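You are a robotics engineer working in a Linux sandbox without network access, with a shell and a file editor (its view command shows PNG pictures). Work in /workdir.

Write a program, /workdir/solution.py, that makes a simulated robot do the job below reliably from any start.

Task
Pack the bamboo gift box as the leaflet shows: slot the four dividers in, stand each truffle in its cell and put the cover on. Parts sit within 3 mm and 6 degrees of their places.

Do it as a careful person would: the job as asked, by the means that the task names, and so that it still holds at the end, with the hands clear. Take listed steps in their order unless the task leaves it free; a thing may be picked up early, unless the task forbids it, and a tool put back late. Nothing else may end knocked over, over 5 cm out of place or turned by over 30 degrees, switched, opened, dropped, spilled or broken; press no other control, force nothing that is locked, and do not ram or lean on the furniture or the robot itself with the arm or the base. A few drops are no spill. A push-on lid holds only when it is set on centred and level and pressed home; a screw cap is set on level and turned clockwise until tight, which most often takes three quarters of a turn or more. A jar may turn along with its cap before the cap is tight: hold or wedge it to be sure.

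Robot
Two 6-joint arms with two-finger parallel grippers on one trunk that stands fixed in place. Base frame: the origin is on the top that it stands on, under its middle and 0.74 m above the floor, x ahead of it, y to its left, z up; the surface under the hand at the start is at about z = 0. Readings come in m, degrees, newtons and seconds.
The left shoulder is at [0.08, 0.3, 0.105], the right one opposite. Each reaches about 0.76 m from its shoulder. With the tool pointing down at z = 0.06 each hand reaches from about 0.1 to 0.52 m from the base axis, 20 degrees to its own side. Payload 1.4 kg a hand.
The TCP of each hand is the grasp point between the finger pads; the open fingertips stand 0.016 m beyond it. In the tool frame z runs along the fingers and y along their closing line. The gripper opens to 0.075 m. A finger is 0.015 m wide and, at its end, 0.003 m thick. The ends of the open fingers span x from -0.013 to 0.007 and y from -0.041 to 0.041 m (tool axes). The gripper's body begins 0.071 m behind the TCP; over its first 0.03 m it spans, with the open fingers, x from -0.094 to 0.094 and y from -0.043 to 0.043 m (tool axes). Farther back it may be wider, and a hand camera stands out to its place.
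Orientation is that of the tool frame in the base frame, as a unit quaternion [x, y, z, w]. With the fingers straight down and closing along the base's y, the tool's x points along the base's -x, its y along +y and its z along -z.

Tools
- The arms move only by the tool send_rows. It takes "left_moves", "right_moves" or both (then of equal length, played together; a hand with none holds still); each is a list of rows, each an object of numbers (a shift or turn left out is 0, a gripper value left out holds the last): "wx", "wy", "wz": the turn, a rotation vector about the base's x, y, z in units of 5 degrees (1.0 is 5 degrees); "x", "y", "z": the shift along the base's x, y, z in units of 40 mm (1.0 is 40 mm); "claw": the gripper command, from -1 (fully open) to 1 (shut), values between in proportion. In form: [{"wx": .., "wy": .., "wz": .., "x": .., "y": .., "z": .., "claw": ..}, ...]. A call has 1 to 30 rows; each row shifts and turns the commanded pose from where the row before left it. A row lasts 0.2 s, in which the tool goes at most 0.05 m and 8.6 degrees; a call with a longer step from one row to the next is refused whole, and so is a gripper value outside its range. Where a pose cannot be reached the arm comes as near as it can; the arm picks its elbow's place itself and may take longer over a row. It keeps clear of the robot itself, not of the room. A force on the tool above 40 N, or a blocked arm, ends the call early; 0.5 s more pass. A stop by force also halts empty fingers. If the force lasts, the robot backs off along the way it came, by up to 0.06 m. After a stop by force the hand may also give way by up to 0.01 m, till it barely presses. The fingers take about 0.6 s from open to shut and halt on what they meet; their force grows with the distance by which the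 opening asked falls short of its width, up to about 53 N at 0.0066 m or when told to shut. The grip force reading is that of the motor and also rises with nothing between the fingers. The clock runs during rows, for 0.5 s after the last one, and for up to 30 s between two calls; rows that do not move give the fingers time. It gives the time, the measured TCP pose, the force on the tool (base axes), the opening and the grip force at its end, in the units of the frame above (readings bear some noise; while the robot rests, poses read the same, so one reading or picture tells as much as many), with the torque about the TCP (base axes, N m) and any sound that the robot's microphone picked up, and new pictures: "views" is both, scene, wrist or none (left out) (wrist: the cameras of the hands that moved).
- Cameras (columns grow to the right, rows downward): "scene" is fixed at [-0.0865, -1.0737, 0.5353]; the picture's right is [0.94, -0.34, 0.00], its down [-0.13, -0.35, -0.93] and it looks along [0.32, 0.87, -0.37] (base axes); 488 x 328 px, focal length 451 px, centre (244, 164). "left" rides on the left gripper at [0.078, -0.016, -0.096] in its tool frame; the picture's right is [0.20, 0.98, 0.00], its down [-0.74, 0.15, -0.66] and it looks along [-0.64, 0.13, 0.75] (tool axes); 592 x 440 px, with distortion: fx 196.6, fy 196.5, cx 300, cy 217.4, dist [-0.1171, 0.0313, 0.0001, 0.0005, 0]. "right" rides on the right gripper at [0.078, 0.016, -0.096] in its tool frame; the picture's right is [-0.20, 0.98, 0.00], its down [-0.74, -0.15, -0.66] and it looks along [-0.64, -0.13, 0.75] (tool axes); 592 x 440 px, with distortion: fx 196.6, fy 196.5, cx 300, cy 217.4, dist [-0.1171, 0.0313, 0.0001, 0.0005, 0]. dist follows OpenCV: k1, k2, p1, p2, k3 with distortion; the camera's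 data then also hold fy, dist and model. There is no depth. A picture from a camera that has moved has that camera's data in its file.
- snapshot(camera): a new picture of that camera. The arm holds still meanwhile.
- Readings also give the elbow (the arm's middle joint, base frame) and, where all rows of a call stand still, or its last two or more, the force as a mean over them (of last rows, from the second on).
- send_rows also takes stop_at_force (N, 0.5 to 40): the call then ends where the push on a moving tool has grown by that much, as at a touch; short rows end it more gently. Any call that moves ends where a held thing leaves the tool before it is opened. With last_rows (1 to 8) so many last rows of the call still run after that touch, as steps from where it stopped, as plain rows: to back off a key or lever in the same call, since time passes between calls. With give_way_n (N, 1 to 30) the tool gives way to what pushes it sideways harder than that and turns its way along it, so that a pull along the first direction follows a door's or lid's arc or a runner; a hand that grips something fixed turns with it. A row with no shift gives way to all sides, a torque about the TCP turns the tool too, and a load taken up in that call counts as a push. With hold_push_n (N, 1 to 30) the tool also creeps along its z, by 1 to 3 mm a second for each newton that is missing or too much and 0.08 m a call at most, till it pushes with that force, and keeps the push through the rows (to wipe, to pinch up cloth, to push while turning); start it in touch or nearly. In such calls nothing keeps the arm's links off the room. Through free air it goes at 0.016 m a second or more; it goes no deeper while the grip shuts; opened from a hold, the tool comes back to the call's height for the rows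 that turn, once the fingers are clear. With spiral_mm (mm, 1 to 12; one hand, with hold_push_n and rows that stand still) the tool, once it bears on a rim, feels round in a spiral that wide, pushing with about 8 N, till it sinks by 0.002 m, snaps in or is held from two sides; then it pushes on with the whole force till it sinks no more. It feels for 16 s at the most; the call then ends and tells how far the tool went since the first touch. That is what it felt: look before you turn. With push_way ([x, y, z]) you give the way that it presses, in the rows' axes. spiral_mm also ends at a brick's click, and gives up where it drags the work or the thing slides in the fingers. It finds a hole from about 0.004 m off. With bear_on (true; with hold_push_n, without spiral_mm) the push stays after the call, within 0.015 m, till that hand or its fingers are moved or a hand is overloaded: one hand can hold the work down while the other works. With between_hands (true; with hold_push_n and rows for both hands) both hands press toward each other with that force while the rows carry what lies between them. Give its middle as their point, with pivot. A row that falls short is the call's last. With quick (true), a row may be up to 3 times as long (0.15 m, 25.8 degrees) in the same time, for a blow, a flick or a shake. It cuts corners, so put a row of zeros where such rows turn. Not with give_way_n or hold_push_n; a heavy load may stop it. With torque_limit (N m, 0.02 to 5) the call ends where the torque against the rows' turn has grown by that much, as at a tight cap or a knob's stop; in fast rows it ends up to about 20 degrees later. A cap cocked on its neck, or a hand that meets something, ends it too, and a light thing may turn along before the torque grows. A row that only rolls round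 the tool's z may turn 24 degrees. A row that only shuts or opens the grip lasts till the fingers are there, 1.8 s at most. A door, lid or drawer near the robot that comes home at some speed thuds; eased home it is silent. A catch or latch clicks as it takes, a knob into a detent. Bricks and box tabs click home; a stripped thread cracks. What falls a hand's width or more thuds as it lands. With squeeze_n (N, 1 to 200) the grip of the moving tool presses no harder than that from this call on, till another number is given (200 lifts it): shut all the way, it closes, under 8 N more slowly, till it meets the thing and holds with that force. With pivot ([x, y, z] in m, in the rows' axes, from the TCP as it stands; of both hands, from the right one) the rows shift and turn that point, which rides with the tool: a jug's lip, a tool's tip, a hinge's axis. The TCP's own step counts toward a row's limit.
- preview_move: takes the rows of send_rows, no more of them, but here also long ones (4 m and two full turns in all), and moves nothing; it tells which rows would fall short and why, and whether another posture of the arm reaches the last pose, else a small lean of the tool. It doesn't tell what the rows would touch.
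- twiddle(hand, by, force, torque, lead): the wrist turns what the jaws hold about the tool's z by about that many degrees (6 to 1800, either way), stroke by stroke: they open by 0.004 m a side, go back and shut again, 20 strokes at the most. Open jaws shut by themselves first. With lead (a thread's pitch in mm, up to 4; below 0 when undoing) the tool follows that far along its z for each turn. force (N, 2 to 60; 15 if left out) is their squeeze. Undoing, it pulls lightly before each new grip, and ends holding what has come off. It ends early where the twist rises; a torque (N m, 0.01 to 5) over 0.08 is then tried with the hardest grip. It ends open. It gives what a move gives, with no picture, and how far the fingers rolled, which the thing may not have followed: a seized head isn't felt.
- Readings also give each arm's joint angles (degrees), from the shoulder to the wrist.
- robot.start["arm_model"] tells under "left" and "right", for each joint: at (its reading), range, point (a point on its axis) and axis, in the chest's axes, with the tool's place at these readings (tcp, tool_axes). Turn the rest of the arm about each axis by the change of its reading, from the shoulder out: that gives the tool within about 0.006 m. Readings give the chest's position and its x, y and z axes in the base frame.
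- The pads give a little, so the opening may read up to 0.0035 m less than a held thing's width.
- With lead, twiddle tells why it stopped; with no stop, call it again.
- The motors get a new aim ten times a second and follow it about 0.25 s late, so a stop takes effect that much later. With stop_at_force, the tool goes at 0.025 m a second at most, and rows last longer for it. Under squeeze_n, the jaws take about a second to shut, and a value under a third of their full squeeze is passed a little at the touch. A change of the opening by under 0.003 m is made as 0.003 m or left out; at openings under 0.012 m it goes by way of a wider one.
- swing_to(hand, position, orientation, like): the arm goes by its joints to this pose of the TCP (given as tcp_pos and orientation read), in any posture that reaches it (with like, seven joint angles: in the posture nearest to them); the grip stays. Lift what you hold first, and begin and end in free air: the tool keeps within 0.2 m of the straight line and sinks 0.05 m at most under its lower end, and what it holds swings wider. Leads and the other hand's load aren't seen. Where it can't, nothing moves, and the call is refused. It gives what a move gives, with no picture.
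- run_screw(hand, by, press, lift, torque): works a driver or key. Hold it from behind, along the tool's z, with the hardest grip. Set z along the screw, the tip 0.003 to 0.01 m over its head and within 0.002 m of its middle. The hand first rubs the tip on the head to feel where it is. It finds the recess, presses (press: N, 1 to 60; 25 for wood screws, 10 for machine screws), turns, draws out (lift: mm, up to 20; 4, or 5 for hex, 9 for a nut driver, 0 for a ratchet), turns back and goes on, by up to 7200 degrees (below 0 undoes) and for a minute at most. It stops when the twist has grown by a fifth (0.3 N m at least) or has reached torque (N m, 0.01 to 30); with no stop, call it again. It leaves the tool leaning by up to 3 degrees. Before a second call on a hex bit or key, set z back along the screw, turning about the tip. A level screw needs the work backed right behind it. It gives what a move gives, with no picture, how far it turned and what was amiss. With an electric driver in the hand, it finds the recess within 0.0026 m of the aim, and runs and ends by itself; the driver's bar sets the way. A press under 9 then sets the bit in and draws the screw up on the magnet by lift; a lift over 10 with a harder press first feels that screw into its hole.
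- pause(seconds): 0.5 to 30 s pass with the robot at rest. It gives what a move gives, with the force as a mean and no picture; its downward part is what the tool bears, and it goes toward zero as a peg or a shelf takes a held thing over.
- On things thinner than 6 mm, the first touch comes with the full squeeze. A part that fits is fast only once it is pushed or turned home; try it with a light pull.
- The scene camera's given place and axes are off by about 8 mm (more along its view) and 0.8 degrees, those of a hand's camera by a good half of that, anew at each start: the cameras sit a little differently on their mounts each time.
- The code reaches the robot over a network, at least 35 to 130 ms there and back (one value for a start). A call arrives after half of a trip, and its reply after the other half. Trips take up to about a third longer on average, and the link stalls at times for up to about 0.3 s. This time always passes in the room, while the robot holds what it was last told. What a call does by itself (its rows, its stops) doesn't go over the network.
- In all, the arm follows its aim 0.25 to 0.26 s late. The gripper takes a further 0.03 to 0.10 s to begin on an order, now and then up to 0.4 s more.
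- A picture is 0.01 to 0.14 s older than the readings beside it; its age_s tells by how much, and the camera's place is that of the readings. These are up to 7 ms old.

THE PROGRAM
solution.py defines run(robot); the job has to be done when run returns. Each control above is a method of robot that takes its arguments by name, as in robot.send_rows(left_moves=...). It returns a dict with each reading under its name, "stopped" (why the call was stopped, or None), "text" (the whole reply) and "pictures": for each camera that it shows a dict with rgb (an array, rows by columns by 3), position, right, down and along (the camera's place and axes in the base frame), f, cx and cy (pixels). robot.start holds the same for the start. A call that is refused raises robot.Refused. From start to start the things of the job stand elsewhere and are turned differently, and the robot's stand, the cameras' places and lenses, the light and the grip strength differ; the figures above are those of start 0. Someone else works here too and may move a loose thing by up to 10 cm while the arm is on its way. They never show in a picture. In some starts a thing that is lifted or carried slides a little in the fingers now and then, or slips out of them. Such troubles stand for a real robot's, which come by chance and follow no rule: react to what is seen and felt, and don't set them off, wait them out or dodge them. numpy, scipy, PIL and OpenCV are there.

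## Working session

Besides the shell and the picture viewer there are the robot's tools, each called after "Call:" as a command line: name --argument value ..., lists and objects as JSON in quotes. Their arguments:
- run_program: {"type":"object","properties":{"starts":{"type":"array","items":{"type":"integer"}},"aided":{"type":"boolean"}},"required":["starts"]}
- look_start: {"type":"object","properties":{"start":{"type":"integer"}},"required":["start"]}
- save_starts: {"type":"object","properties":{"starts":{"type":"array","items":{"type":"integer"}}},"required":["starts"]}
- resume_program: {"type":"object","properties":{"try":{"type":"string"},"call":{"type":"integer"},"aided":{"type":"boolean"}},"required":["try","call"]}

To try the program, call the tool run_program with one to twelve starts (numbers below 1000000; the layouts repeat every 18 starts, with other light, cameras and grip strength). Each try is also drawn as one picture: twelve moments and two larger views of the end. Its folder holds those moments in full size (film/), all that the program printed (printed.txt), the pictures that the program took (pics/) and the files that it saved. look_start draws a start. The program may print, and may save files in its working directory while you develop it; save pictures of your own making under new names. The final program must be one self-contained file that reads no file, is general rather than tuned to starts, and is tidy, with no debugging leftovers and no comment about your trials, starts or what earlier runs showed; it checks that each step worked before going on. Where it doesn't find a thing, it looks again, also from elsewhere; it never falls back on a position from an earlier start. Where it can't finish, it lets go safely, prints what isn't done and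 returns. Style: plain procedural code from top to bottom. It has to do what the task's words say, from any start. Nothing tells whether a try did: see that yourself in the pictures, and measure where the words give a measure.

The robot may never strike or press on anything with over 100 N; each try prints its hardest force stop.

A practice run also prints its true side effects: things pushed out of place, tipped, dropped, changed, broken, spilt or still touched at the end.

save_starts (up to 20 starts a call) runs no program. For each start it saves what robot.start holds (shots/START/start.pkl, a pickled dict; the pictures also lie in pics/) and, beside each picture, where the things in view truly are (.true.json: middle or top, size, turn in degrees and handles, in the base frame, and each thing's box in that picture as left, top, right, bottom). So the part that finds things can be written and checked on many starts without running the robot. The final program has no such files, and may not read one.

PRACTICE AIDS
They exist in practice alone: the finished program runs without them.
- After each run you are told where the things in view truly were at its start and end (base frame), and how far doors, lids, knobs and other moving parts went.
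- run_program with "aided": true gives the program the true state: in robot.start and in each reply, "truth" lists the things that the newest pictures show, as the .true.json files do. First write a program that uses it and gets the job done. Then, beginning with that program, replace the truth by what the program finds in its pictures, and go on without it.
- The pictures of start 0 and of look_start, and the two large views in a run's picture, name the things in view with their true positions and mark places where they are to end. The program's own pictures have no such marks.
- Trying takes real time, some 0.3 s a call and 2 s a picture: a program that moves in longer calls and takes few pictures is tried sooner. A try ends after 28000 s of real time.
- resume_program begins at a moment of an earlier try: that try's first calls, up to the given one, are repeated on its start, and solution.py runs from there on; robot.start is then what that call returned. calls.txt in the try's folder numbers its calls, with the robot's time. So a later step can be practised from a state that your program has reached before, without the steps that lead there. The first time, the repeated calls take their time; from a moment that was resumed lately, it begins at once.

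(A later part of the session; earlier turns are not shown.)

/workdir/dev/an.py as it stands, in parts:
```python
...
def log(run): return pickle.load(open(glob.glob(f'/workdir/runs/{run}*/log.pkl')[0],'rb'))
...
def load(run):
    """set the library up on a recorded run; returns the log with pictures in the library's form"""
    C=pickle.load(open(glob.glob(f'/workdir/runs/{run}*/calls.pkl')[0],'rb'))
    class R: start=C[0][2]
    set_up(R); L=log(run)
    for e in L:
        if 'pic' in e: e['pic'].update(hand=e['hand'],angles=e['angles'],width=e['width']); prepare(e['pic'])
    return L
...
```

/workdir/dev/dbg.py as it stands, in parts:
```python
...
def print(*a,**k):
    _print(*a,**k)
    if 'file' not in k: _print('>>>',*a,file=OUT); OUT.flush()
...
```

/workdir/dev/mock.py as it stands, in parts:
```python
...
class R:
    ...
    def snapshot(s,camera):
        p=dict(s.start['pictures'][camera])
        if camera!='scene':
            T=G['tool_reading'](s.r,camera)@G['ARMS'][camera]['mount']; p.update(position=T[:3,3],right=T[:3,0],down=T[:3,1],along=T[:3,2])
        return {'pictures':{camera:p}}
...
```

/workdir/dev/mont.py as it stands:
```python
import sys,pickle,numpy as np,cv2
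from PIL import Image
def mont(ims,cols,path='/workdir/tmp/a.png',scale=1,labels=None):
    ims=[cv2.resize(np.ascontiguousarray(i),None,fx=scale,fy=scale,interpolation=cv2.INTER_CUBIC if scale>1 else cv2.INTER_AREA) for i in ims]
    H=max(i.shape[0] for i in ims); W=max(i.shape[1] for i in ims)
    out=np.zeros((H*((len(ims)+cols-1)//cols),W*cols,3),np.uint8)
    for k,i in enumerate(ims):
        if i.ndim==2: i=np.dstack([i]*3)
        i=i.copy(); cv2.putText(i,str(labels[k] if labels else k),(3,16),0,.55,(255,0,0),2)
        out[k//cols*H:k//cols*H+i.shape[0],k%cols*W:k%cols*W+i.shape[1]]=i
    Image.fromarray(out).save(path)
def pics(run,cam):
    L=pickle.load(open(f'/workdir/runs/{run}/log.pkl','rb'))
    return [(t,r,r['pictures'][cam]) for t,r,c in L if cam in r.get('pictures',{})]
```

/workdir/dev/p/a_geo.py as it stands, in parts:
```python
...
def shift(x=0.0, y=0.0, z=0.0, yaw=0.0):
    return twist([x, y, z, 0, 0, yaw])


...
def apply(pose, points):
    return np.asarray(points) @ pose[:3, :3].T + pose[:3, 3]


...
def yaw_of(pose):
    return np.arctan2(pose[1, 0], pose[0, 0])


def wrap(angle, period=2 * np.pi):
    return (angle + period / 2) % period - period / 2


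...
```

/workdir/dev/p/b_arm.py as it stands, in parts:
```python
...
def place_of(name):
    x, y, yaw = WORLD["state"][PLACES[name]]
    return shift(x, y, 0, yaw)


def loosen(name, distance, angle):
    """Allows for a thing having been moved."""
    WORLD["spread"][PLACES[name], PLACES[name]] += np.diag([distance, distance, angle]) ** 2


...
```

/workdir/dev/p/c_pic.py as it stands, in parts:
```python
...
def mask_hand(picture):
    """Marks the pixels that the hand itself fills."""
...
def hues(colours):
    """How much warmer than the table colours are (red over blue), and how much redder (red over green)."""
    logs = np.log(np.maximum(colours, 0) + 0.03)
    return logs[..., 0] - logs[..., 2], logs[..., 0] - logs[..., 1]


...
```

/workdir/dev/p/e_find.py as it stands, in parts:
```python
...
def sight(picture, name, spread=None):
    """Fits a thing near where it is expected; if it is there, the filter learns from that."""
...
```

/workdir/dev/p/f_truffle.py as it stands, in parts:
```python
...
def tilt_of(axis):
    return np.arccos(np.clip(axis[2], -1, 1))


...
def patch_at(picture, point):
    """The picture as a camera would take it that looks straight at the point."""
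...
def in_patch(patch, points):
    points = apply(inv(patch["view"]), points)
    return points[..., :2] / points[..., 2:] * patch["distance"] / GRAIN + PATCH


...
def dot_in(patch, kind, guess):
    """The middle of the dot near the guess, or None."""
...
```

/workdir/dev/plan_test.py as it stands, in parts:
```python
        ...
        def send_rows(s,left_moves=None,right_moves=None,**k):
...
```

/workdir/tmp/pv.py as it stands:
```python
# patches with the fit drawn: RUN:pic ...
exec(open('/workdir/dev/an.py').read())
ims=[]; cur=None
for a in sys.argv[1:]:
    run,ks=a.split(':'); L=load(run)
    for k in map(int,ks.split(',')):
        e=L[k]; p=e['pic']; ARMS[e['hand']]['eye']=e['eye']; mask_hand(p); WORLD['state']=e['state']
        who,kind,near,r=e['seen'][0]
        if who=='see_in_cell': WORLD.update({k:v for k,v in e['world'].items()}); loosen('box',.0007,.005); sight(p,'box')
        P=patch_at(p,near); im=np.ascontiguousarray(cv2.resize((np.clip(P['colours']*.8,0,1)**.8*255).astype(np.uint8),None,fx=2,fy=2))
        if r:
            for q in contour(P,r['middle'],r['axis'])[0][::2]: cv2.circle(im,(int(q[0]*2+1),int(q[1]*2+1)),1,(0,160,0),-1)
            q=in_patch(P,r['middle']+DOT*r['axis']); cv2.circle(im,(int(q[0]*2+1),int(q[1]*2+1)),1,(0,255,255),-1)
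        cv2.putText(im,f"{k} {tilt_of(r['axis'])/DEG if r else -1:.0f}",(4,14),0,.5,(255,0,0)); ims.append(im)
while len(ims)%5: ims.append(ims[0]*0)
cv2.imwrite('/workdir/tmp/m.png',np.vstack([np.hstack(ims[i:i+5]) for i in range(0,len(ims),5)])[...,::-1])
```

```bash
cd /workdir; sed -n '231,300p' runs/018_start4/calls.txt | awk '{d=$2-p; p=$2; printf "%s:%.1f ", $1,d} END{print ""}' | fold -w 200; python - <<'EOF'
import pickle
for s in (2,3,4):
    C=pickle.load(open(f'runs/013_start{s}/calls.pkl','rb'))
    print('start',s)
    last={}
    for k,(n,a,r) in enumerate(C):
        if isinstance(r,dict) and r.get('truth'):
            z=sorted((t['name'][:4],tuple(t['size'])) for t in r['truth'] if 'truffle' in t['name'] and tuple(t['size'])!=(0.027,0.027,0.028))
            for q in z:
                if q not in last: last[q]=k; print(k,q)
    for k,(n,a,r) in enumerate(C):
        if n=='send_rows' and a.get('squeeze_n')==3.5:
            h='left' if 'left_moves' in a else 'right'
            nx=[(round(C[j][2][h+'_grip_width']*1e3,1),C[j][2][h+'_gripper_force']) for j in range(k,k+6) if j<len(C) and C[j][0]=='send_rows']
            print(k,'dt%.1f'%(r['time_s']-C[k-1][2]['time_s']) if 'time_s' in C[k-1][2] else '',nx[:3],r['text'][:0], [l for l in r['text'].split('\n') if 'sound' in l.lower() or 'hear' in l.lower()])
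EOF
```

```text
231:252.7 232:0.7 233:0.7 234:0.8 235:1.2 236:0.8 237:0.9 238:1.3 239:0.7 240:1.2 241:1.0 242:1.0 243:1.2 244:1.2 245:0.8 246:1.2 247:1.3 248:1.2 249:0.7 250:0.8 251:0.9 252:1.0 253:0.8 254:1.2 255:1.
3 256:0.7 257:1.2 258:1.3 259:0.8 260:1.2 261:1.2 262:0.9 263:0.8 264:0.7 265:0.9 266:1.3 267:1.2 268:1.3 269:0.9 270:1.5 271:0.9 272:1.0 273:0.7 274:1.2 275:0.8 276:1.2 277:0.8 278:1.2 279:1.3 280:0.
7 281:0.9 282:1.0 283:1.2 284:0.8 285:0.7 286:1.2 287:0.8 288:1.2 289:1.3 290:1.2 291:1.0 292:0.9 293:0.9 294:1.3 295:1.2 296:1.3 297:1.3 298:0.7 299:1.2 300:0.8 
start 2
204  [(22.4, 5.6), (22.6, 5.9), (22.6, 6.4)]  []
234 dt1.5 [(22.6, 5.2), (22.6, 4.9), (22.6, 5.1)]  []
341  [(23.9, 6.5), (23.9, 6.4), (23.9, 5.9)]  []
366 dt1.3 [(24.5, 3.3), (24.5, 4.0), (24.5, 5.0)]  []
375 dt1.7 [(21.7, 16.2), (22.1, 6.6), (22.1, 6.8)]  []
386 dt1.5 [(21.9, 4.4), (21.9, 5.0), (21.9, 4.7)]  []
410  [(24.1, 5.7), (24.1, 4.8), (24.1, 5.1)]  []
450  [(24.2, 4.9), (24.2, 4.8), (24.2, 4.3)]  []
497  [(23.4, 8.1), (23.4, 7.2), (23.4, 6.8)]  []
594  [(0.0, 8.0), (39.7, 0.1), (40.0, 0.1)]  []
622  [(24.5, 2.8), (24.5, 3.3), (24.5, 2.9)]  []
676  [(21.9, 15.5), (20.7, 5.8), (20.7, 5.4)]  []
744  [(23.6, 5.3), (23.6, 5.5), (23.6, 4.9)]  []
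start 3
230  [(24.0, 5.2), (24.0, 4.5), (24.0, 4.7)]  []
271  [(23.5, 6.2), (23.8, 7.0), (23.8, 7.2)]  []
305  [(24.3, 3.9), (24.3, 3.5), (24.3, 3.7)]  []
340  [(24.0, 7.4), (24.0, 7.4), (24.0, 7.6)]  []
363 dt1.2 [(24.0, 6.8), (24.0, 7.0), (24.0, 6.9)]  []
380 dt1.3 [(24.8, 3.6), (24.8, 3.6), (24.8, 4.0)]  []
395 dt1.3 [(25.0, 2.5), (25.0, 1.9), (25.0, 2.3)]  []
404 dt1.3 [(23.5, 6.6), (23.5, 5.8), (23.5, 6.1)]  []
421  [(23.8, 6.6), (23.8, 6.7), (23.8, 5.9)]  []
438 dt1.3 [(23.5, 7.1), (23.5, 7.1), (31.5, 0.1)]  []
444 dt1.9 [(23.2, 7.0), (23.2, 7.1), (23.2, 6.9)]  []
455 dt1.9 [(23.0, 6.8), (23.0, 6.5), (23.0, 6.7)]  []
488  [(23.2, 17.0), (23.8, 4.8), (23.8, 5.0)]  []
549  [(25.0, 2.3), (25.0, 2.1), (25.0, 2.4)]  []
604  [(23.8, 7.4), (23.8, 7.6), (23.8, 6.9)]  []
673  [(21.3, 17.4), (22.0, 5.2), (22.0, 5.7)]  []
712  [(24.0, 6.8), (24.0, 6.6), (24.0, 6.8)]  []
784  [(24.8, 4.0), (24.8, 4.4), (24.8, 4.3)]  []
802 dt1.4 [(25.3, 2.8), (25.3, 2.5), (25.3, 2.5)]  []
824 dt1.3 [(24.8, 3.4), (24.8, 3.1), (24.8, 3.5)]  []
start 4
231  [(25.6, 2.0), (25.6, 1.6), (25.6, 2.4)]  []
291  [(24.5, 5.0), (24.5, 4.4), (24.5, 5.0)]  []
349  [(24.5, 4.3), (24.5, 4.3), (24.5, 4.3)]  []
372 dt1.4 [(25.2, 2.5), (25.2, 2.7), (25.2, 2.0)]  []
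384 dt1.6 [(23.8, 7.8), (23.8, 7.9), (23.8, 8.1)]  []
```

```bash
cd /workdir; cat > solution.py <<'EOF'
import numpy as np
def claw(w): return float(np.clip(1-w/37.5,-1,1))
def run(robot):
    def g(w):
        r=robot.send_rows(right_moves=[{"claw":claw(w)}]); return "%.1f/%.1f"%(r["right_grip_width"]*1e3,r["right_gripper_force"])
    for w,op in ((25.8,30.5),(25.8,32),(25.8,35),(25.2,30),(25.2,32),(24.6,30),(24.6,32),(24.6,41)):
        out=[]
        for k in range(12):
            if k%6==0: g(41)
            a=g(op); out.append(g(w))
        print(w,op,a,*out)
    g(42)
EOF
```

```text
(no output)
```

Call:
resume_program --try "013_start4" --call 230 --aided true

```text
start 4: the program ran to its end; ended at 444 s after 209 calls; force stops 0; side effects: cb white3 broken; picture: runs/019_start4/film.png
truly, at the start (base frame, m): bamboo gift box middle [0.323, 0.081, 0.013], turned -89.0 degrees; notched divider middle [0.225, 0.321, 0.021], turned -94.0 degrees; notched divider middle [0.261, 0.319, 0.021], turned -94.0 degrees; notched divider middle [0.297, 0.316, 0.021], turned -94.0 degrees; notched divider middle [0.333, 0.314, 0.021], turned -94.0 degrees; dark chocolate truffle middle [0.461, 0.044, 0.014], turned 67.0 degrees; dark chocolate truffle middle [0.404, -0.067, 0.014], turned -96.0 degrees; dark chocolate truffle middle [0.447, 0.149, 0.014], turned 149.0 degrees; dark chocolate truffle middle [0.159, 0.016, 0.014], turned 40.0 degrees; white chocolate truffle middle [0.213, -0.176, 0.02], turned -133.0 degrees; white chocolate truffle middle [0.309, -0.29, 0.02], turned -139.0 degrees; white chocolate truffle middle [0.343, -0.045, 0.014], turned -93.0 degrees; pink chocolate truffle middle [0.47, -0.021, 0.014], turned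 -24.0 degrees; clear box cover middle [0.533, 0.431, 0.03], turned 179.0 degrees; divider stand middle [0.279, 0.318, 0.01], turned -94.0 degrees; slate board middle [0.278, -0.215, 0.003], turned -103.0 degrees
truly, at the end (base frame, m): bamboo gift box middle [0.323, 0.081, 0.013], turned -89.0 degrees; notched divider middle [0.323, 0.056, 0.017], turned -179.0 degrees; notched divider middle [0.323, 0.106, 0.017], turned -179.0 degrees; notched divider middle [0.347, 0.084, 0.028], turned 91.0 degrees; notched divider middle [0.299, 0.08, 0.017], turned 90.0 degrees; dark chocolate truffle middle [0.461, 0.044, 0.014], turned 67.0 degrees; dark chocolate truffle middle [0.404, -0.067, 0.014], turned -96.0 degrees; dark chocolate truffle middle [0.447, 0.149, 0.014], turned 149.0 degrees; dark chocolate truffle middle [0.159, 0.016, 0.014], turned 40.0 degrees; white chocolate truffle middle [0.213, -0.176, 0.02], turned -133.0 degrees; white chocolate truffle middle [0.309, -0.29, 0.02], turned -139.0 degrees; white chocolate truffle middle [0.343, -0.045, 0.014], turned -93.0 degrees; white chocolate truffle middle [0.214, -0.238, 0.02], turned 65.0 degrees; pink chocolate truffle middle [0.47, -0.021, 0.014], turned -24.0 degrees; clear box cover middle [0.533, 0.431, 0.03], turned 179.0 degrees; slate board middle [0.278, -0.215, 0.003], turned -103.0 degrees
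25.8 30.5 30.2/0.1 25.9/0.9 26.3/0.0 26.3/0.1 26.3/0.0 26.3/0.0 26.3/0.1 26.3/0.1 26.3/0.0 26.3/0.1 26.3/0.1 26.3/0.0 26.3/0.1
25.8 32 32.0/0.1 26.3/0.1 26.3/0.0 26.3/0.1 26.3/0.0 26.3/0.0 26.3/0.1 26.3/0.0 26.3/0.0 26.3/0.0 26.3/0.0 26.3/0.0 26.3/0.1
25.8 35 35.3/0.2 26.3/0.0 26.3/0.1 26.3/0.0 26.3/0.0 26.3/0.0 26.3/0.1 26.3/0.0 26.3/0.0 26.3/0.1 26.3/0.1 26.3/0.1 26.3/0.1
25.2 30 30.2/0.1 25.2/0.2 25.2/0.1 25.2/0.1 25.2/0.0 25.2/0.0 25.2/0.0 25.2/0.1 25.2/0.1 25.2/0.0 25.2/0.0 25.2/0.1 25.2/0.1
25.2 32 32.0/0.0 25.2/0.0 25.2/0.1 25.2/0.1 25.2/0.0 25.2/0.1 25.2/0.0 25.2/0.1 25.2/0.0 25.2/0.1 25.2/0.0 25.2/0.1 25.2/0.0
24.6 30 30.2/0.2 24.1/0.1 24.1/0.1 24.1/0.0 24.1/0.1 24.1/0.0 24.1/0.0 24.1/0.0 24.1/0.1 24.1/0.1 24.1/0.1 24.1/0.1 24.1/0.0
24.6 32 32.0/0.1 24.1/0.0 24.1/0.0 24.1/0.1 24.1/0.0 24.1/0.1 24.1/0.0 24.1/0.0 24.1/0.0 24.1/0.1 24.1/0.1 24.1/0.0 24.1/0.1
24.6 41 41.0/0.1 24.1/0.1 24.1/0.2 24.1/0.1 24.1/0.1 24.1/0.0 24.1/0.1 24.1/0.1 24.1/0.1 24.1/0.1 24.1/0.0 24.1/0.0 24.1/0.0
```

```bash
cd /workdir; cat > solution.py <<'EOF'
import numpy as np
def claw(w): return float(np.clip(1-w/37.5,-1,1))
def run(robot):
    def g(w,dz=0):
        m=[{"claw":claw(w),"z":dz}]
        r=robot.send_rows(right_moves=m,left_moves=m); return [r["left_grip_width"]*1e3,r["right_grip_width"]*1e3,r["left_gripper_force"],r["right_gripper_force"]]
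    f=lambda a:' '.join('%.1f'%x for x in np.ravel(a))
    s=0.02
    for op in (30,35,40,45,50,55,60,65,70):
        out=[]
        for k in range(10):
            g(op); s=-s; out.append(g(25,s))
        out=np.array(out)
        print(op,f(np.sort(out[:,:2].ravel())),'F',f(np.sort(out[:,2:].ravel())[-4:]))
    r=robot.snapshot(camera='left'); print(list(r), r['text'][:300])
EOF
```

```text
(no output)
```

Call:
run_program --starts '[4]' --aided true

```text
start 4: the program ran to its end; ended at 177 s after 181 calls; force stops 0; side effects: none; picture: runs/020_start4/film.png
truly, at the start (base frame, m): bamboo gift box middle [0.323, 0.081, 0.013], turned -89.0 degrees; notched divider middle [0.225, 0.321, 0.021], turned -94.0 degrees; notched divider middle [0.261, 0.319, 0.021], turned -94.0 degrees; notched divider middle [0.297, 0.316, 0.021], turned -94.0 degrees; notched divider middle [0.333, 0.314, 0.021], turned -94.0 degrees; dark chocolate truffle middle [0.461, 0.044, 0.014], turned 67.0 degrees; dark chocolate truffle middle [0.404, -0.067, 0.014], turned -96.0 degrees; dark chocolate truffle middle [0.447, 0.149, 0.014], turned 149.0 degrees; dark chocolate truffle middle [0.159, 0.016, 0.014], turned 40.0 degrees; white chocolate truffle middle [0.213, -0.176, 0.02], turned -133.0 degrees; white chocolate truffle middle [0.309, -0.29, 0.02], turned -139.0 degrees; white chocolate truffle middle [0.343, -0.045, 0.014], turned -93.0 degrees; pink chocolate truffle middle [0.47, -0.021, 0.014], turned -24.0 degrees; clear box cover middle [0.533, 0.431, 0.03], turned 179.0 degrees; divider stand middle [0.279, 0.318, 0.01], turned -94.0 degrees; slate board middle [0.278, -0.215, 0.003], turned -103.0 degrees
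truly, at the end (base frame, m): bamboo gift box middle [0.323, 0.081, 0.013], turned -89.0 degrees; notched divider middle [0.225, 0.321, 0.021], turned -94.0 degrees; notched divider middle [0.261, 0.319, 0.021], turned -94.0 degrees; notched divider middle [0.297, 0.316, 0.021], turned -94.0 degrees; notched divider middle [0.333, 0.314, 0.021], turned -94.0 degrees; dark chocolate truffle middle [0.461, 0.044, 0.014], turned 67.0 degrees; dark chocolate truffle middle [0.404, -0.067, 0.014], turned -96.0 degrees; dark chocolate truffle middle [0.447, 0.149, 0.014], turned 149.0 degrees; dark chocolate truffle middle [0.159, 0.016, 0.014], turned 40.0 degrees; white chocolate truffle middle [0.213, -0.176, 0.02], turned -133.0 degrees; white chocolate truffle middle [0.309, -0.29, 0.02], turned -139.0 degrees; white chocolate truffle middle [0.343, -0.045, 0.014], turned -93.0 degrees; pink chocolate truffle middle [0.47, -0.021, 0.014], turned -24.0 degrees; clear box cover middle [0.533, 0.431, 0.03], turned 179.0 degrees; divider stand middle [0.279, 0.318, 0.01], turned -94.0 degrees; slate board middle [0.278, -0.215, 0.003], turned -103.0 degrees
30 24.5 24.5 24.5 24.5 24.5 24.5 24.5 24.5 24.5 24.5 25.6 25.6 25.6 25.6 25.6 25.6 25.6 25.6 25.6 25.6 F 0.1 0.1 0.2 0.2
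35 24.5 24.5 24.5 24.5 24.5 24.5 24.5 24.5 24.5 24.5 25.6 25.6 25.6 25.6 25.6 25.6 25.6 25.6 25.6 25.6 F 0.1 0.1 0.1 0.1
40 24.5 24.5 24.5 24.5 24.5 24.5 24.5 24.5 24.5 24.5 25.6 25.6 25.6 25.6 25.6 25.6 25.6 25.6 25.6 25.6 F 0.1 0.1 0.2 0.2
45 24.5 24.5 24.5 24.5 24.5 24.5 24.5 24.5 24.5 24.5 25.6 25.6 25.6 25.6 25.6 25.6 25.6 25.6 25.6 25.6 F 0.1 0.1 0.1 0.1
50 24.5 24.5 24.5 24.5 24.5 24.5 24.5 24.5 24.5 24.5 25.6 25.6 25.6 25.6 25.6 25.6 25.6 25.6 25.6 25.6 F 0.1 0.1 0.1 0.1
55 24.5 24.5 24.5 24.5 24.5 24.5 24.5 24.5 24.5 24.5 25.6 25.6 25.6 25.6 25.6 25.6 25.6 25.6 25.6 25.6 F 0.1 0.1 0.1 0.2
60 24.5 24.5 24.5 24.5 24.5 24.5 24.5 24.5 24.5 24.5 25.6 25.6 25.6 25.6 25.6 25.6 25.6 25.6 25.6 25.6 F 0.1 0.1 0.2 0.2
65 24.5 24.5 24.5 24.5 24.5 24.5 24.5 24.5 24.5 24.5 25.6 25.6 25.6 25.6 25.6 25.6 25.6 25.6 25.6 25.6 F 0.1 0.1 0.1 0.2
70 24.5 24.5 24.5 24.8 24.8 24.8 24.8 24.8 24.8 24.8 24.8 24.8 24.8 24.8 25.2 25.2 25.2 25.2 25.2 25.2 F 0.2 0.2 0.2 0.2
['stopped', 'text', 'taken', 'truth', 'pictures'] taken
```

```bash
cd /workdir; cat > tmp/gx.py <<'EOF'
import numpy as np
def claw(w): return float(np.clip(1-w/37.5,-1,1))
def run(robot):
    T=[0]
    def g(w,rows=1,**k):
        r=robot.send_rows(right_moves=[{"claw":claw(w)}]*rows,**k); T.append(r["time_s"]); return r["right_grip_width"]*1e3,r["right_gripper_force"]
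    out=[]; s=1
    for k in range(60):
        w,f=PROTO(g); out.append("%.1f/%.1f%s"%(w,f,'*' if T[-1]-T[-2]>1.6 else ''))
        if w+f/3.3<23.8: break
        g(34)
        if k>=10:
            robot.send_rows(right_moves=[{"y":s*(0.1 if k>10 else 0.05)}]); s=-s
    print(len(out),*out)
    g(42)
EOF
(cat tmp/gx.py; echo 'def PROTO(g): return g(0,squeeze_n=1)') > solution.py
```

```text
(no output)
```

Call:
resume_program --try "013_start4" --call 230 --aided true

```text
start 4: the program ran to its end; ended at 426 s after 171 calls; force stops 0; side effects: none; picture: runs/021_start4/film.png
truly, at the start (base frame, m): bamboo gift box middle [0.323, 0.081, 0.013], turned -89.0 degrees; notched divider middle [0.225, 0.321, 0.021], turned -94.0 degrees; notched divider middle [0.261, 0.319, 0.021], turned -94.0 degrees; notched divider middle [0.297, 0.316, 0.021], turned -94.0 degrees; notched divider middle [0.333, 0.314, 0.021], turned -94.0 degrees; dark chocolate truffle middle [0.461, 0.044, 0.014], turned 67.0 degrees; dark chocolate truffle middle [0.404, -0.067, 0.014], turned -96.0 degrees; dark chocolate truffle middle [0.447, 0.149, 0.014], turned 149.0 degrees; dark chocolate truffle middle [0.159, 0.016, 0.014], turned 40.0 degrees; white chocolate truffle middle [0.213, -0.176, 0.02], turned -133.0 degrees; white chocolate truffle middle [0.309, -0.29, 0.02], turned -139.0 degrees; white chocolate truffle middle [0.343, -0.045, 0.014], turned -93.0 degrees; pink chocolate truffle middle [0.47, -0.021, 0.014], turned -24.0 degrees; clear box cover middle [0.533, 0.431, 0.03], turned 179.0 degrees; divider stand middle [0.279, 0.318, 0.01], turned -94.0 degrees; slate board middle [0.278, -0.215, 0.003], turned -103.0 degrees
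truly, at the end (base frame, m): bamboo gift box middle [0.323, 0.081, 0.013], turned -89.0 degrees; notched divider middle [0.323, 0.056, 0.017], turned -179.0 degrees; notched divider middle [0.323, 0.106, 0.017], turned -179.0 degrees; notched divider middle [0.347, 0.084, 0.028], turned 91.0 degrees; notched divider middle [0.299, 0.08, 0.017], turned 90.0 degrees; dark chocolate truffle middle [0.461, 0.044, 0.014], turned 67.0 degrees; dark chocolate truffle middle [0.404, -0.067, 0.014], turned -96.0 degrees; dark chocolate truffle middle [0.447, 0.149, 0.014], turned 149.0 degrees; dark chocolate truffle middle [0.159, 0.016, 0.014], turned 40.0 degrees; white chocolate truffle middle [0.213, -0.176, 0.02], turned -133.0 degrees; white chocolate truffle middle [0.309, -0.29, 0.02], turned -139.0 degrees; white chocolate truffle middle [0.343, -0.045, 0.014], turned -93.0 degrees; white chocolate truffle middle [0.218, -0.236, 0.02], turned 63.0 degrees; pink chocolate truffle middle [0.47, -0.021, 0.014], turned -24.0 degrees; clear box cover middle [0.533, 0.431, 0.03], turned 179.0 degrees; slate board middle [0.278, -0.215, 0.003], turned -103.0 degrees
60 25.6/1.8* 24.8/2.9 25.6/2.6 24.8/3.5 24.8/4.1 25.2/2.5 24.8/3.1 25.2/2.3 25.6/1.8 24.5/5.2 25.2/2.9 25.6/1.9* 24.8/3.0* 24.8/3.4* 24.8/5.4* 24.5/5.3* 24.5/5.2* 24.5/5.1* 24.8/3.0* 24.8/3.5* 24.5/4.0* 24.8/2.6* 24.8/4.0* 24.5/4.8* 24.5/4.5* 24.5/5.0* 24.8/2.8* 25.6/2.3* 24.8/2.8* 24.8/3.8* 24.5/4.6* 24.5/5.0* 24.8/2.3* 24.5/3.7* 24.5/4.0* 24.8/3.1* 24.5/3.4* 24.5/4.2* 24.8/2.5* 24.8/1.5* 24.5/2.8* 24.8/1.7* 25.2/1.2* 24.5/2.9* 24.5/3.6* 24.8/2.2* 24.5/3.9* 23.8/6.4* 24.5/3.0* 24.1/4.0* 24.5/2.3* 24.8/0.8* 24.5/2.9* 24.8/1.9* 24.5/3.4* 24.8/2.5* 24.5/3.4* 23.0/18.5* 25.2/0.9* 24.5/2.6*
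```

```bash
cd /workdir; tail -2 runs/013_start3/calls.txt; printf 'def run(robot):\n    robot.pause(seconds=0.5)\n' > solution.py
```

```text
839 827.1 s snapshot
840 828.9 s send_rows
```

Call:
resume_program --try "013_start3" --call 830 --aided true

```text
start 3: the program ran to its end; ended at 820 s after 1 calls; force stops 0; side effects: none; picture: runs/022_start3/film.png
truly, at the start (base frame, m): bamboo gift box middle [0.354, -0.019, 0.013], turned -89.0 degrees; notched divider middle [0.231, 0.199, 0.021], turned -98.0 degrees; notched divider middle [0.267, 0.194, 0.021], turned -98.0 degrees; notched divider middle [0.302, 0.189, 0.021], turned -98.0 degrees; notched divider middle [0.338, 0.184, 0.021], turned -98.0 degrees; dark chocolate truffle middle [0.47, -0.234, 0.014], turned 48.0 degrees; dark chocolate truffle middle [0.189, 0.033, 0.014], turned 21.0 degrees; dark chocolate truffle middle [0.328, -0.381, 0.013], turned -160.0 degrees; dark chocolate truffle middle [0.282, -0.313, 0.02], turned 46.0 degrees; white chocolate truffle middle [0.125, 0.029, 0.014], turned -109.0 degrees; white chocolate truffle middle [0.16, -0.295, 0.014], turned 8.0 degrees; white chocolate truffle middle [0.409, -0.409, 0.014], turned 22.0 degrees; white chocolate truffle middle [0.199, -0.142, 0.014], turned 12.0 degrees; pink chocolate truffle middle [0.281, -0.257, 0.02], turned -131.0 degrees; clear box cover middle [0.569, 0.282, 0.03], turned -57.0 degrees; slate board middle [0.333, -0.27, 0.003], turned -90.0 degrees
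truly, at the end (base frame, m): bamboo gift box middle [0.355, 0.005, 0.013], turned -98.0 degrees; notched divider middle [0.352, -0.019, 0.017], turned -8.0 degrees; notched divider middle [0.359, 0.03, 0.017], turned -8.0 degrees; notched divider middle [0.379, 0.002, 0.017], turned -98.0 degrees; notched divider middle [0.331, 0.009, 0.017], turned -98.0 degrees; dark chocolate truffle middle [0.315, 0.061, 0.022], turned 71.0 degrees; dark chocolate truffle middle [0.371, -0.311, 0.019], turned -86.0 degrees; dark chocolate truffle middle [0.3, -0.038, 0.022], turned 38.0 degrees; white chocolate truffle middle [0.348, -0.043, 0.022], turned -108.0 degrees; white chocolate truffle middle [0.164, -0.292, 0.013], turned 57.0 degrees; white chocolate truffle middle [0.308, 0.023, 0.021], turned 127.0 degrees; white chocolate truffle middle [0.199, -0.142, 0.014], turned 12.0 degrees; pink chocolate truffle middle [0.356, 0.005, 0.022], turned -97.0 degrees; clear box cover middle [0.569, 0.282, 0.03], turned -57.0 degrees; divider stand middle [0.292, 0.19, 0.01], turned -100.0 degrees; slate board middle [0.333, -0.27, 0.003], turned -90.0 degrees
```

```bash
cd /workdir; sed -i 's/range(60)/range(130)/; s/if w+f\/3.3<23.8: break/if f<0.4 and w<24: break/; s/if k>=10:/if k>=10 and k%5==0:/; s/(0.1 if k>10 else 0.05)/(0.1 if k>10 else 0.05)/; s/"%.1f\/%.1f%s"%(w,f,.*$/"%.1f\/%.1f"%(w,f))/' tmp/gx.py; (cat tmp/gx.py; echo 'def PROTO(g): return g(23.3,squeeze_n=1)') > solution.py; cat solution.py
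```

```text
import numpy as np
def claw(w): return float(np.clip(1-w/37.5,-1,1))
def run(robot):
    T=[0]
    def g(w,rows=1,**k):
        r=robot.send_rows(right_moves=[{"claw":claw(w)}]*rows,**k); T.append(r["time_s"]); return r["right_grip_width"]*1e3,r["right_gripper_force"]
    out=[]; s=1
    for k in range(130):
        w,f=PROTO(g); out.append("%.1f/%.1f"%(w,f))
        if f<0.4 and w<24: break
        g(34)
        if k>=10 and k%5==0:
            robot.send_rows(right_moves=[{"y":s*(0.1 if k>10 else 0.05)}]); s=-s
    print(len(out),*out)
    g(42)
def PROTO(g): return g(23.3,squeeze_n=1)
```

Call:
resume_program --try "013_start4" --call 230 --aided true

```text
start 4: the program ran to its end; ended at 549 s after 285 calls; force stops 0; side effects: none; picture: runs/023_start4/film.png
truly, at the start (base frame, m): bamboo gift box middle [0.323, 0.081, 0.013], turned -89.0 degrees; notched divider middle [0.225, 0.321, 0.021], turned -94.0 degrees; notched divider middle [0.261, 0.319, 0.021], turned -94.0 degrees; notched divider middle [0.297, 0.316, 0.021], turned -94.0 degrees; notched divider middle [0.333, 0.314, 0.021], turned -94.0 degrees; dark chocolate truffle middle [0.461, 0.044, 0.014], turned 67.0 degrees; dark chocolate truffle middle [0.404, -0.067, 0.014], turned -96.0 degrees; dark chocolate truffle middle [0.447, 0.149, 0.014], turned 149.0 degrees; dark chocolate truffle middle [0.159, 0.016, 0.014], turned 40.0 degrees; white chocolate truffle middle [0.213, -0.176, 0.02], turned -133.0 degrees; white chocolate truffle middle [0.309, -0.29, 0.02], turned -139.0 degrees; white chocolate truffle middle [0.343, -0.045, 0.014], turned -93.0 degrees; pink chocolate truffle middle [0.47, -0.021, 0.014], turned -24.0 degrees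; clear box cover middle [0.533, 0.431, 0.03], turned 179.0 degrees; divider stand middle [0.279, 0.318, 0.01], turned -94.0 degrees; slate board middle [0.278, -0.215, 0.003], turned -103.0 degrees
truly, at the end (base frame, m): bamboo gift box middle [0.323, 0.081, 0.013], turned -89.0 degrees; notched divider middle [0.323, 0.056, 0.017], turned -179.0 degrees; notched divider middle [0.323, 0.106, 0.017], turned -179.0 degrees; notched divider middle [0.347, 0.084, 0.028], turned 91.0 degrees; notched divider middle [0.299, 0.08, 0.017], turned 90.0 degrees; dark chocolate truffle middle [0.461, 0.044, 0.014], turned 67.0 degrees; dark chocolate truffle middle [0.404, -0.067, 0.014], turned -96.0 degrees; dark chocolate truffle middle [0.447, 0.149, 0.014], turned 149.0 degrees; dark chocolate truffle middle [0.159, 0.016, 0.014], turned 40.0 degrees; white chocolate truffle middle [0.213, -0.176, 0.02], turned -133.0 degrees; white chocolate truffle middle [0.309, -0.29, 0.02], turned -139.0 degrees; white chocolate truffle middle [0.343, -0.045, 0.014], turned -93.0 degrees; white chocolate truffle middle [0.218, -0.238, 0.02], turned 65.0 degrees; pink chocolate truffle middle [0.47, -0.021, 0.014], turned -24.0 degrees; clear box cover middle [0.533, 0.431, 0.03], turned 179.0 degrees; slate board middle [0.278, -0.215, 0.003], turned -103.0 degrees
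130 25.6/1.8 24.8/2.9 25.6/2.6 24.8/3.5 24.8/4.0 24.5/4.5 25.2/2.8 24.8/3.8 25.2/2.5 25.6/1.3 25.2/2.9 24.8/3.5 24.8/4.6 25.2/2.7 24.8/3.3 24.8/4.4 24.5/5.3 25.2/3.6 24.8/3.9 24.5/5.1 24.5/4.9 25.2/3.2 24.8/3.2 24.5/4.4 24.5/4.9 24.5/5.3 24.5/4.7 24.5/4.7 24.8/3.2 24.8/3.9 24.5/4.5 24.5/5.3 25.2/2.5 25.6/2.0 25.6/1.1 24.5/4.6 24.5/5.0 25.2/3.0 24.8/3.6 24.5/4.8 24.5/4.7 24.5/4.5 24.5/5.8 25.6/1.4 24.5/4.5 24.5/4.8 24.5/4.8 24.5/5.5 25.2/3.5 24.8/3.6 25.2/3.1 24.8/4.1 25.2/2.3 25.6/2.0 24.5/5.2 24.5/4.5 24.5/5.4 24.5/5.1 25.6/0.7 25.2/2.2 24.8/3.6 24.8/4.3 24.5/5.1 24.5/4.8 24.5/5.0 24.5/5.3 24.5/5.5 25.6/2.1 24.5/4.9 25.2/3.0 24.8/4.2 24.8/4.1 25.2/2.5 24.8/3.6 24.5/4.4 24.5/4.9 24.5/5.2 24.5/4.8 25.6/1.2 25.2/2.6 24.8/3.9 24.5/4.5 24.5/5.3 24.5/5.6 24.8/3.0 24.8/3.9 25.2/2.5 24.8/3.1 25.2/2.7 25.6/1.9 24.8/2.8 24.8/4.3 24.5/3.9 24.5/5.1 24.8/2.5 24.8/3.7 24.5/4.4 24.5/4.7 25.6/0.8 24.5/4.5 25.6/1.0 25.2/2.1 24.8/2.8 24.5/4.4 24.5/4.1 24.8/2.7 25.2/1.6 24.8/2.8 25.2/2.5 24.8/2.9 24.5/4.1 24.5/4.5 24.8/2.3 24.5/3.5 24.5/3.6 24.8/2.7 24.5/3.5 24.5/4.0 24.8/2.9 25.2/1.9 24.8/2.9 24.5/3.7 25.6/0.8 24.5/3.6 25.6/0.8 25.6/0.8 24.8/1.5 24.5/3.4 23.8/6.4 24.5/3.4
```

```bash
cd /workdir; cat > tmp/lst.py <<'EOF'
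exec(open('/workdir/dev/an.py').read())
for run in ('013_start4','013_start3','013_start2'):
    L=log(run); s=''
    for k,e in enumerate(L):
        for who,kind,near,r in e.get('seen',[]):
            s+=f"{k}{kind[0]}{'c' if 'cell' in who else ''}{'' if r else '!'} "
    print(run,s)
EOF
python tmp/lst.py
```

```text
013_start4 83w! 84w 85w 86w 98wc! 100w 101w 102w 103w 115wc! 117d 118d 119d 127dc 130dc 134dc 
013_start3 82w 83w 84w 93wc 95d 96d 97d 98d 103d 104d 105d 106d 111d! 112d 113d 114d 123dc 129dc 134dc 137dc 139d 140d 141d 147dc 149dc 152dc 156dc 158w 159w 160w 161w 172p 173p 174p 185pc 187d 188d 189d 199dc 201w 202w 203w 204w! 205w 206w 207w 208w 214wc 216d 217d 218d 219d 226dc 242p 243p 244p 245p 246p 252pc 258pc 260pc 262w 
013_start2 74d 75d 76d 77d 86dc 89dc 91d 92d 93d 101dc 103dc 106dc 109dc 111w 112w 113w 119wc! 121d 122d 123d 124d 133dc 135d 136d 137d 150dc 152w 153w 154w 155w 156w 157w 158w 159w! 160w 161w 162w 171p 172p 173p 179pc 181w 182w 183w 184w 185w 186w 187w 188w 189w 
```

```bash
cd /workdir; python tmp/pv.py 013_start4:84,85,86,98,100,102,115,127 013_start3:82,84,93,158,160,204,214,111,185,242 013_start2:112,152
```

```text
(no output)
```

View /workdir/tmp/m.png

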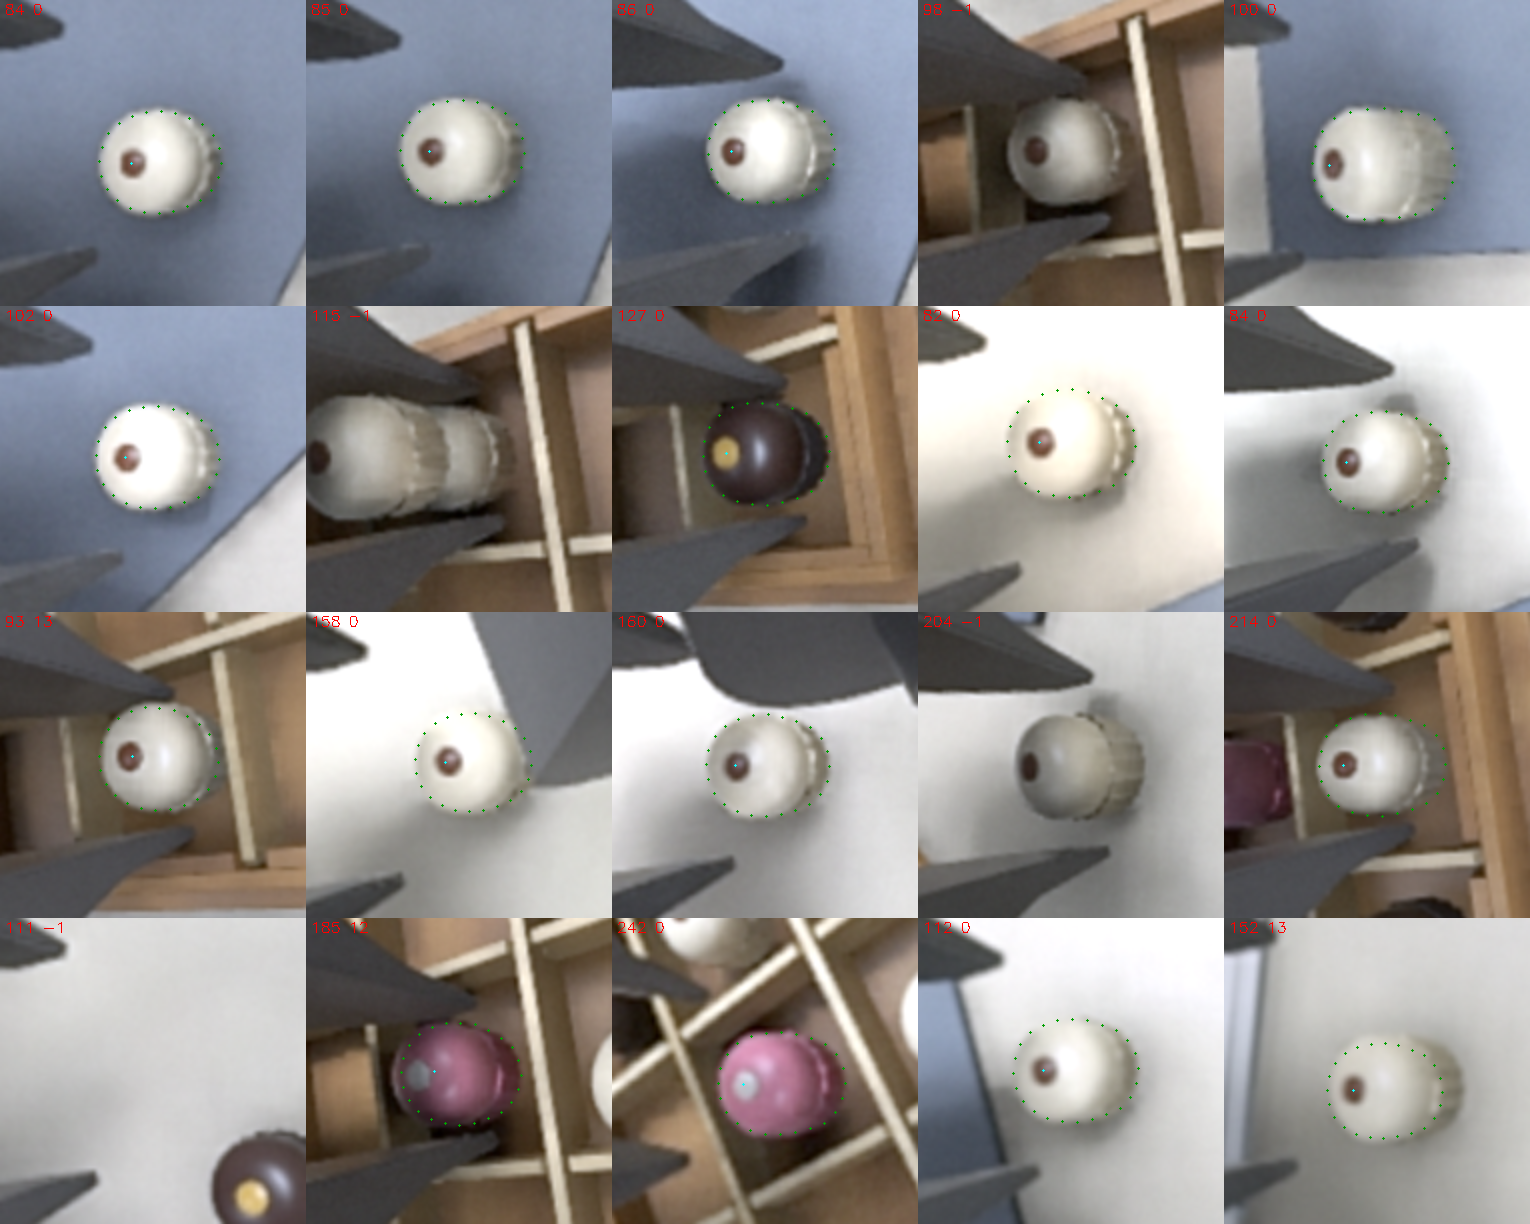

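```bash
cd /workdir; cat tmp/lay.py | head -30; ls dev; python - <<'EOF'
exec(open('/workdir/dev/an.py').read())
exec(open('/workdir/tmp/lay.py').read().split('\nfor s in')[0]) if 0 else None
import json
for s in range(18):
    T={}
    for f in glob.glob(f'/workdir/shots/{s}/pics/*.true.json'):
        d=json.load(open(f)); d=d if isinstance(d,list) else d.get('things',d)
        for t in d: T[(t['name'],tuple(t['centre']))]=t
    sl=[t for t in T.values() if 'slate' in t['name']]
    if not sl: print(s,'-'); continue
    S=shift(*sl[0]['centre'][:2],0,sl[0]['yaw']*DEG); o=[]
    for t in T.values():
        if 'truffle' in t['name']:
            d=(np.abs(apply(inv(S),t['centre'])[:2]).max()-.095)*1e3
            if abs(d)<20 or t['tilt']>1 or round(t['centre'][2]*1e3) not in(14,20): o.append(f"{t['name'][0]} edge{d:.0f} z{t['centre'][2]*1e3:.0f} tilt{t['tilt']}")
    print(s,sum('truffle' in t['name'] for t in T.values()),o)
EOF
```

```text
import json,glob,numpy as np,cv2,pickle
LAY={}
for s in range(18):
    T=[]
    for f in glob.glob(f'/workdir/shots/{s}/pics/*.true.json'):
        for t in json.load(open(f))['things']:
            if not any(u['name']==t['name'] and np.allclose(u['centre'],t['centre'],atol=2e-3) for u in T): T.append(t)
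    LAY[s]=T
if __name__=='__main__':
    ims=[]
    for s,T in LAY.items():
        im=np.full((330,440,3),235,np.uint8); f=lambda p:(int(220-p[1]*400),int(310-p[0]*400))
        for b in((.08,.3),(.08,-.3)):
            cv2.circle(im,f(b),8,(0,0,0),-1)
            for r in (.46,.54): cv2.circle(im,f(b),int(r*400),(180,180,180))
        cv2.circle(im,f((0,0)),22,(0,0,0))
        for t in T:
            c=t['centre']
            if 'truffle' in t['name']:
                col={'d':(20,30,60),'w':(255,255,255),'p':(150,100,255)}[t['name'][0]]
                cv2.circle(im,f(c),5,col,-1); cv2.circle(im,f(c),5 if t['tilt']<10 else 8,(0,0,0) if t['tilt']<10 else (0,0,255) if t['tilt']>45 else (255,0,0))
            else:
                a=np.radians(t['yaw']); R=np.array([[np.cos(a),-np.sin(a)],[np.sin(a),np.cos(a)]])
                P=[f(c[:2]+R@(np.array(t['size'][:2])*k/2)) for k in((1,1),(1,-1),(-1,-1),(-1,1))]
                cv2.polylines(im,[np.array(P)],True,(0,90,160))
        cv2.putText(im,str(s)+' n%d'%sum('truffle' in t['name'] for t in T),(5,20),0,.6,(0,0,0)); im[0]=im[:,0]=0
        if T: ims.append(im)
        print(s,len(T),sorted(set(t['name'] for t in T))[-1:], [(t['tilt']) for t in T if 'truffle' in t['name'] and t['tilt']>3])
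    while len(ims)%4: ims.append(ims[0]*0)
    cv2.imwrite('/workdir/tmp/lay.png',np.vstack([np.hstack(ims[i:i+4]) for i in range(0,len(ims),4)]))
aid.py
an.py
build.py
dbg.py
e1.py
e2.py
e3.py
e4.py
e5.py
e6.py
e7.py
e8.py
explib.py
geo.py
kin.py
mk
mock.py
mont.py
p
plan_test.py
track.py
0 9 ['d edge9 z17 tilt22']
1 8 []
2 9 ['d edge11 z17 tilt19', 'w edge-13 z20 tilt0']
3 9 ['d edge16 z13 tilt84']
4 8 []
5 -
6 -
7 -
8 9 ['d edge11 z17 tilt18']
9 -
10 -
11 -
12 -
13 -
14 9 ['d edge10 z17 tilt21', 'p edge13 z17 tilt16']
15 9 ['d edge-5 z20 tilt0']
16 -
17 9 []
```

```bash
cd /workdir; cat > tmp/mkset.py <<'EOF'
# close views of truffles with truth -> tmp/tset.pkl
exec(open('/workdir/dev/an.py').read())
S=[]
for run in ('013_start4','013_start3','013_start2'):
    L=load(run)
    for k,e in enumerate(L):
        for who,kind,near,r in e.get('seen',[])[:1]:
            p=e['pic']; ARMS[e['hand']]['eye']=e['eye']; mask_hand(p); WORLD['state']=e['state'].copy(); WORLD.update(e['world'])
            if who=='see_in_cell': loosen('box',.0007,.005); sight(p,'box')
            T=[t for t in e['truth'] if kind in t['name']]
            t=min(T,key=lambda t:norm(t['centre']-near)) if T else None
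            b=[t for t in e['truth'] if 'gift' in t['name']]
            rel=None
            if b and t:
                b=b[0]; B=shift(*b['centre'][:2],0,yaw_of(place_of('box'))+wrap(b['yaw']*DEG-yaw_of(place_of('box')),np.pi/2)); rel=apply(place_of('box')@inv(B),t['centre'])
            S.append(dict(run=run[-1],k=k,who=who,kind=kind,near=near,old=r,true=t,rel=rel,cam=camera_of(p),box=place_of('box'),pic=p))
pickle.dump(S,open('/workdir/tmp/tset.pkl','wb')); print(len(S))
EOF
python tmp/mkset.py; cat > tmp/dots.py <<'EOF'
exec(open('/workdir/dev/an.py').read())
S=pickle.load(open('/workdir/tmp/tset.pkl','rb')); np.set_printoptions(precision=2)
D={k:[] for k in KINDS}; G={14:[],20:[]}
for s in S:
    camera_of=lambda p:s['cam']; r=s['old']
    if not r or tilt_of(r['axis'])>.6: continue
    P=patch_at(s['pic'],r['middle']); at=dot_in(P,s['kind'],in_patch(P,r['middle']+DOT*r['axis']))
    if at is None: print('no dot',s['run'],s['k'],s['kind']); continue
    rad=norm(np.stack(np.meshgrid(*[np.arange(2*PATCH+1)]*2),-1)-at,axis=2)*.5
    lg=np.log(P['colours']+.03); m=np.mean(lg[rad<2],0); g=np.median(lg[(rad>4.5)&(rad<5.5)],0); d=m-g
    D[s['kind']].append(np.r_[d[1],d[0]-d[2],d[0]-d[1],g[1],g[0]-g[2],g[0]-g[1],m[0]-m[2],m[0]-m[1]])
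    z=round(s['true']['centre'][2]*1e3)
    if z in G and s['who']!='see_in_cell':
        rr=norm(np.stack(np.meshgrid(*[np.arange(2*PATCH+1)]*2),-1)-PATCH,axis=2)*.5; c=P['colours'][(rr>19)&(rr<24)&P['good']]
        w,red=hues(c); G[z].append(np.r_[np.percentile(w,(10,50,90)),np.percentile(c.mean(1),(10,50,90))])
for k in D: print(k,len(D[k]),'dG dwarm dred | body G warm red | dot warm red'); print(np.percentile(D[k],(0,10,50,90,100),axis=0))
for k in G: print(k,len(G[k])); print(np.percentile(G[k],(0,10,50,90,100),axis=0))
EOF
python tmp/dots.py
```

```text
128
no dot 3 246 pink
pink 15 dG dwarm dred | body G warm red | dot warm red
[[-0.07 -0.25 -0.4  -0.98  0.11  0.23 -0.06  0.  ]
 [ 0.25 -0.24 -0.39 -0.96  0.13  0.32 -0.05  0.01]
 [ 0.41 -0.19 -0.3  -0.59  0.18  0.36 -0.02  0.05]
 [ 0.53 -0.1  -0.19 -0.2   0.21  0.4   0.03  0.13]
 [ 0.56  0.05  0.17 -0.12  0.21  0.42  0.19  0.4 ]]
white 46 dG dwarm dred | body G warm red | dot warm red
[[-1.21  0.06  0.02 -0.57  0.01  0.    0.11  0.09]
 [-1.11  0.28  0.24 -0.25  0.03  0.01  0.35  0.26]
 [-1.04  0.43  0.31 -0.01  0.05  0.02  0.48  0.34]
 [-0.93  0.46  0.34  0.18  0.07  0.04  0.52  0.36]
 [ 0.05  0.47  0.35  0.38  0.14  0.07  0.53  0.37]]
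dark 49 dG dwarm dred | body G warm red | dot warm red
[[ 0.42  0.02 -0.12 -2.01  0.02  0.06  0.34  0.09]
 [ 0.63  0.11 -0.09 -1.83  0.08  0.08  0.44  0.13]
 [ 0.9   0.22 -0.02 -1.4   0.35  0.17  0.6   0.16]
 [ 1.27  0.49  0.06 -0.8   0.43  0.25  0.68  0.17]
 [ 1.35  0.57  0.1  -0.45  0.52  0.29  0.72  0.18]]
14 55
[[-0.28 -0.    0.01  0.2   0.5   0.72]
 [-0.02 -0.    0.02  0.38  0.64  0.75]
 [-0.    0.01  0.03  0.57  0.8   0.93]
 [ 0.01  0.03  0.1   0.74  0.97  1.29]
 [ 0.08  0.09  0.18  0.83  1.14  1.36]]
20 20
[[-0.31 -0.3  -0.28  0.27  0.49  0.58]
 [-0.3  -0.29 -0.27  0.3   0.5   0.58]
 [-0.29 -0.28 -0.26  0.4   0.61  0.7 ]
 [-0.27 -0.26  0.01  0.54  0.74  1.08]
 [-0.26 -0.25  0.03  0.64  0.85  1.37]]
```

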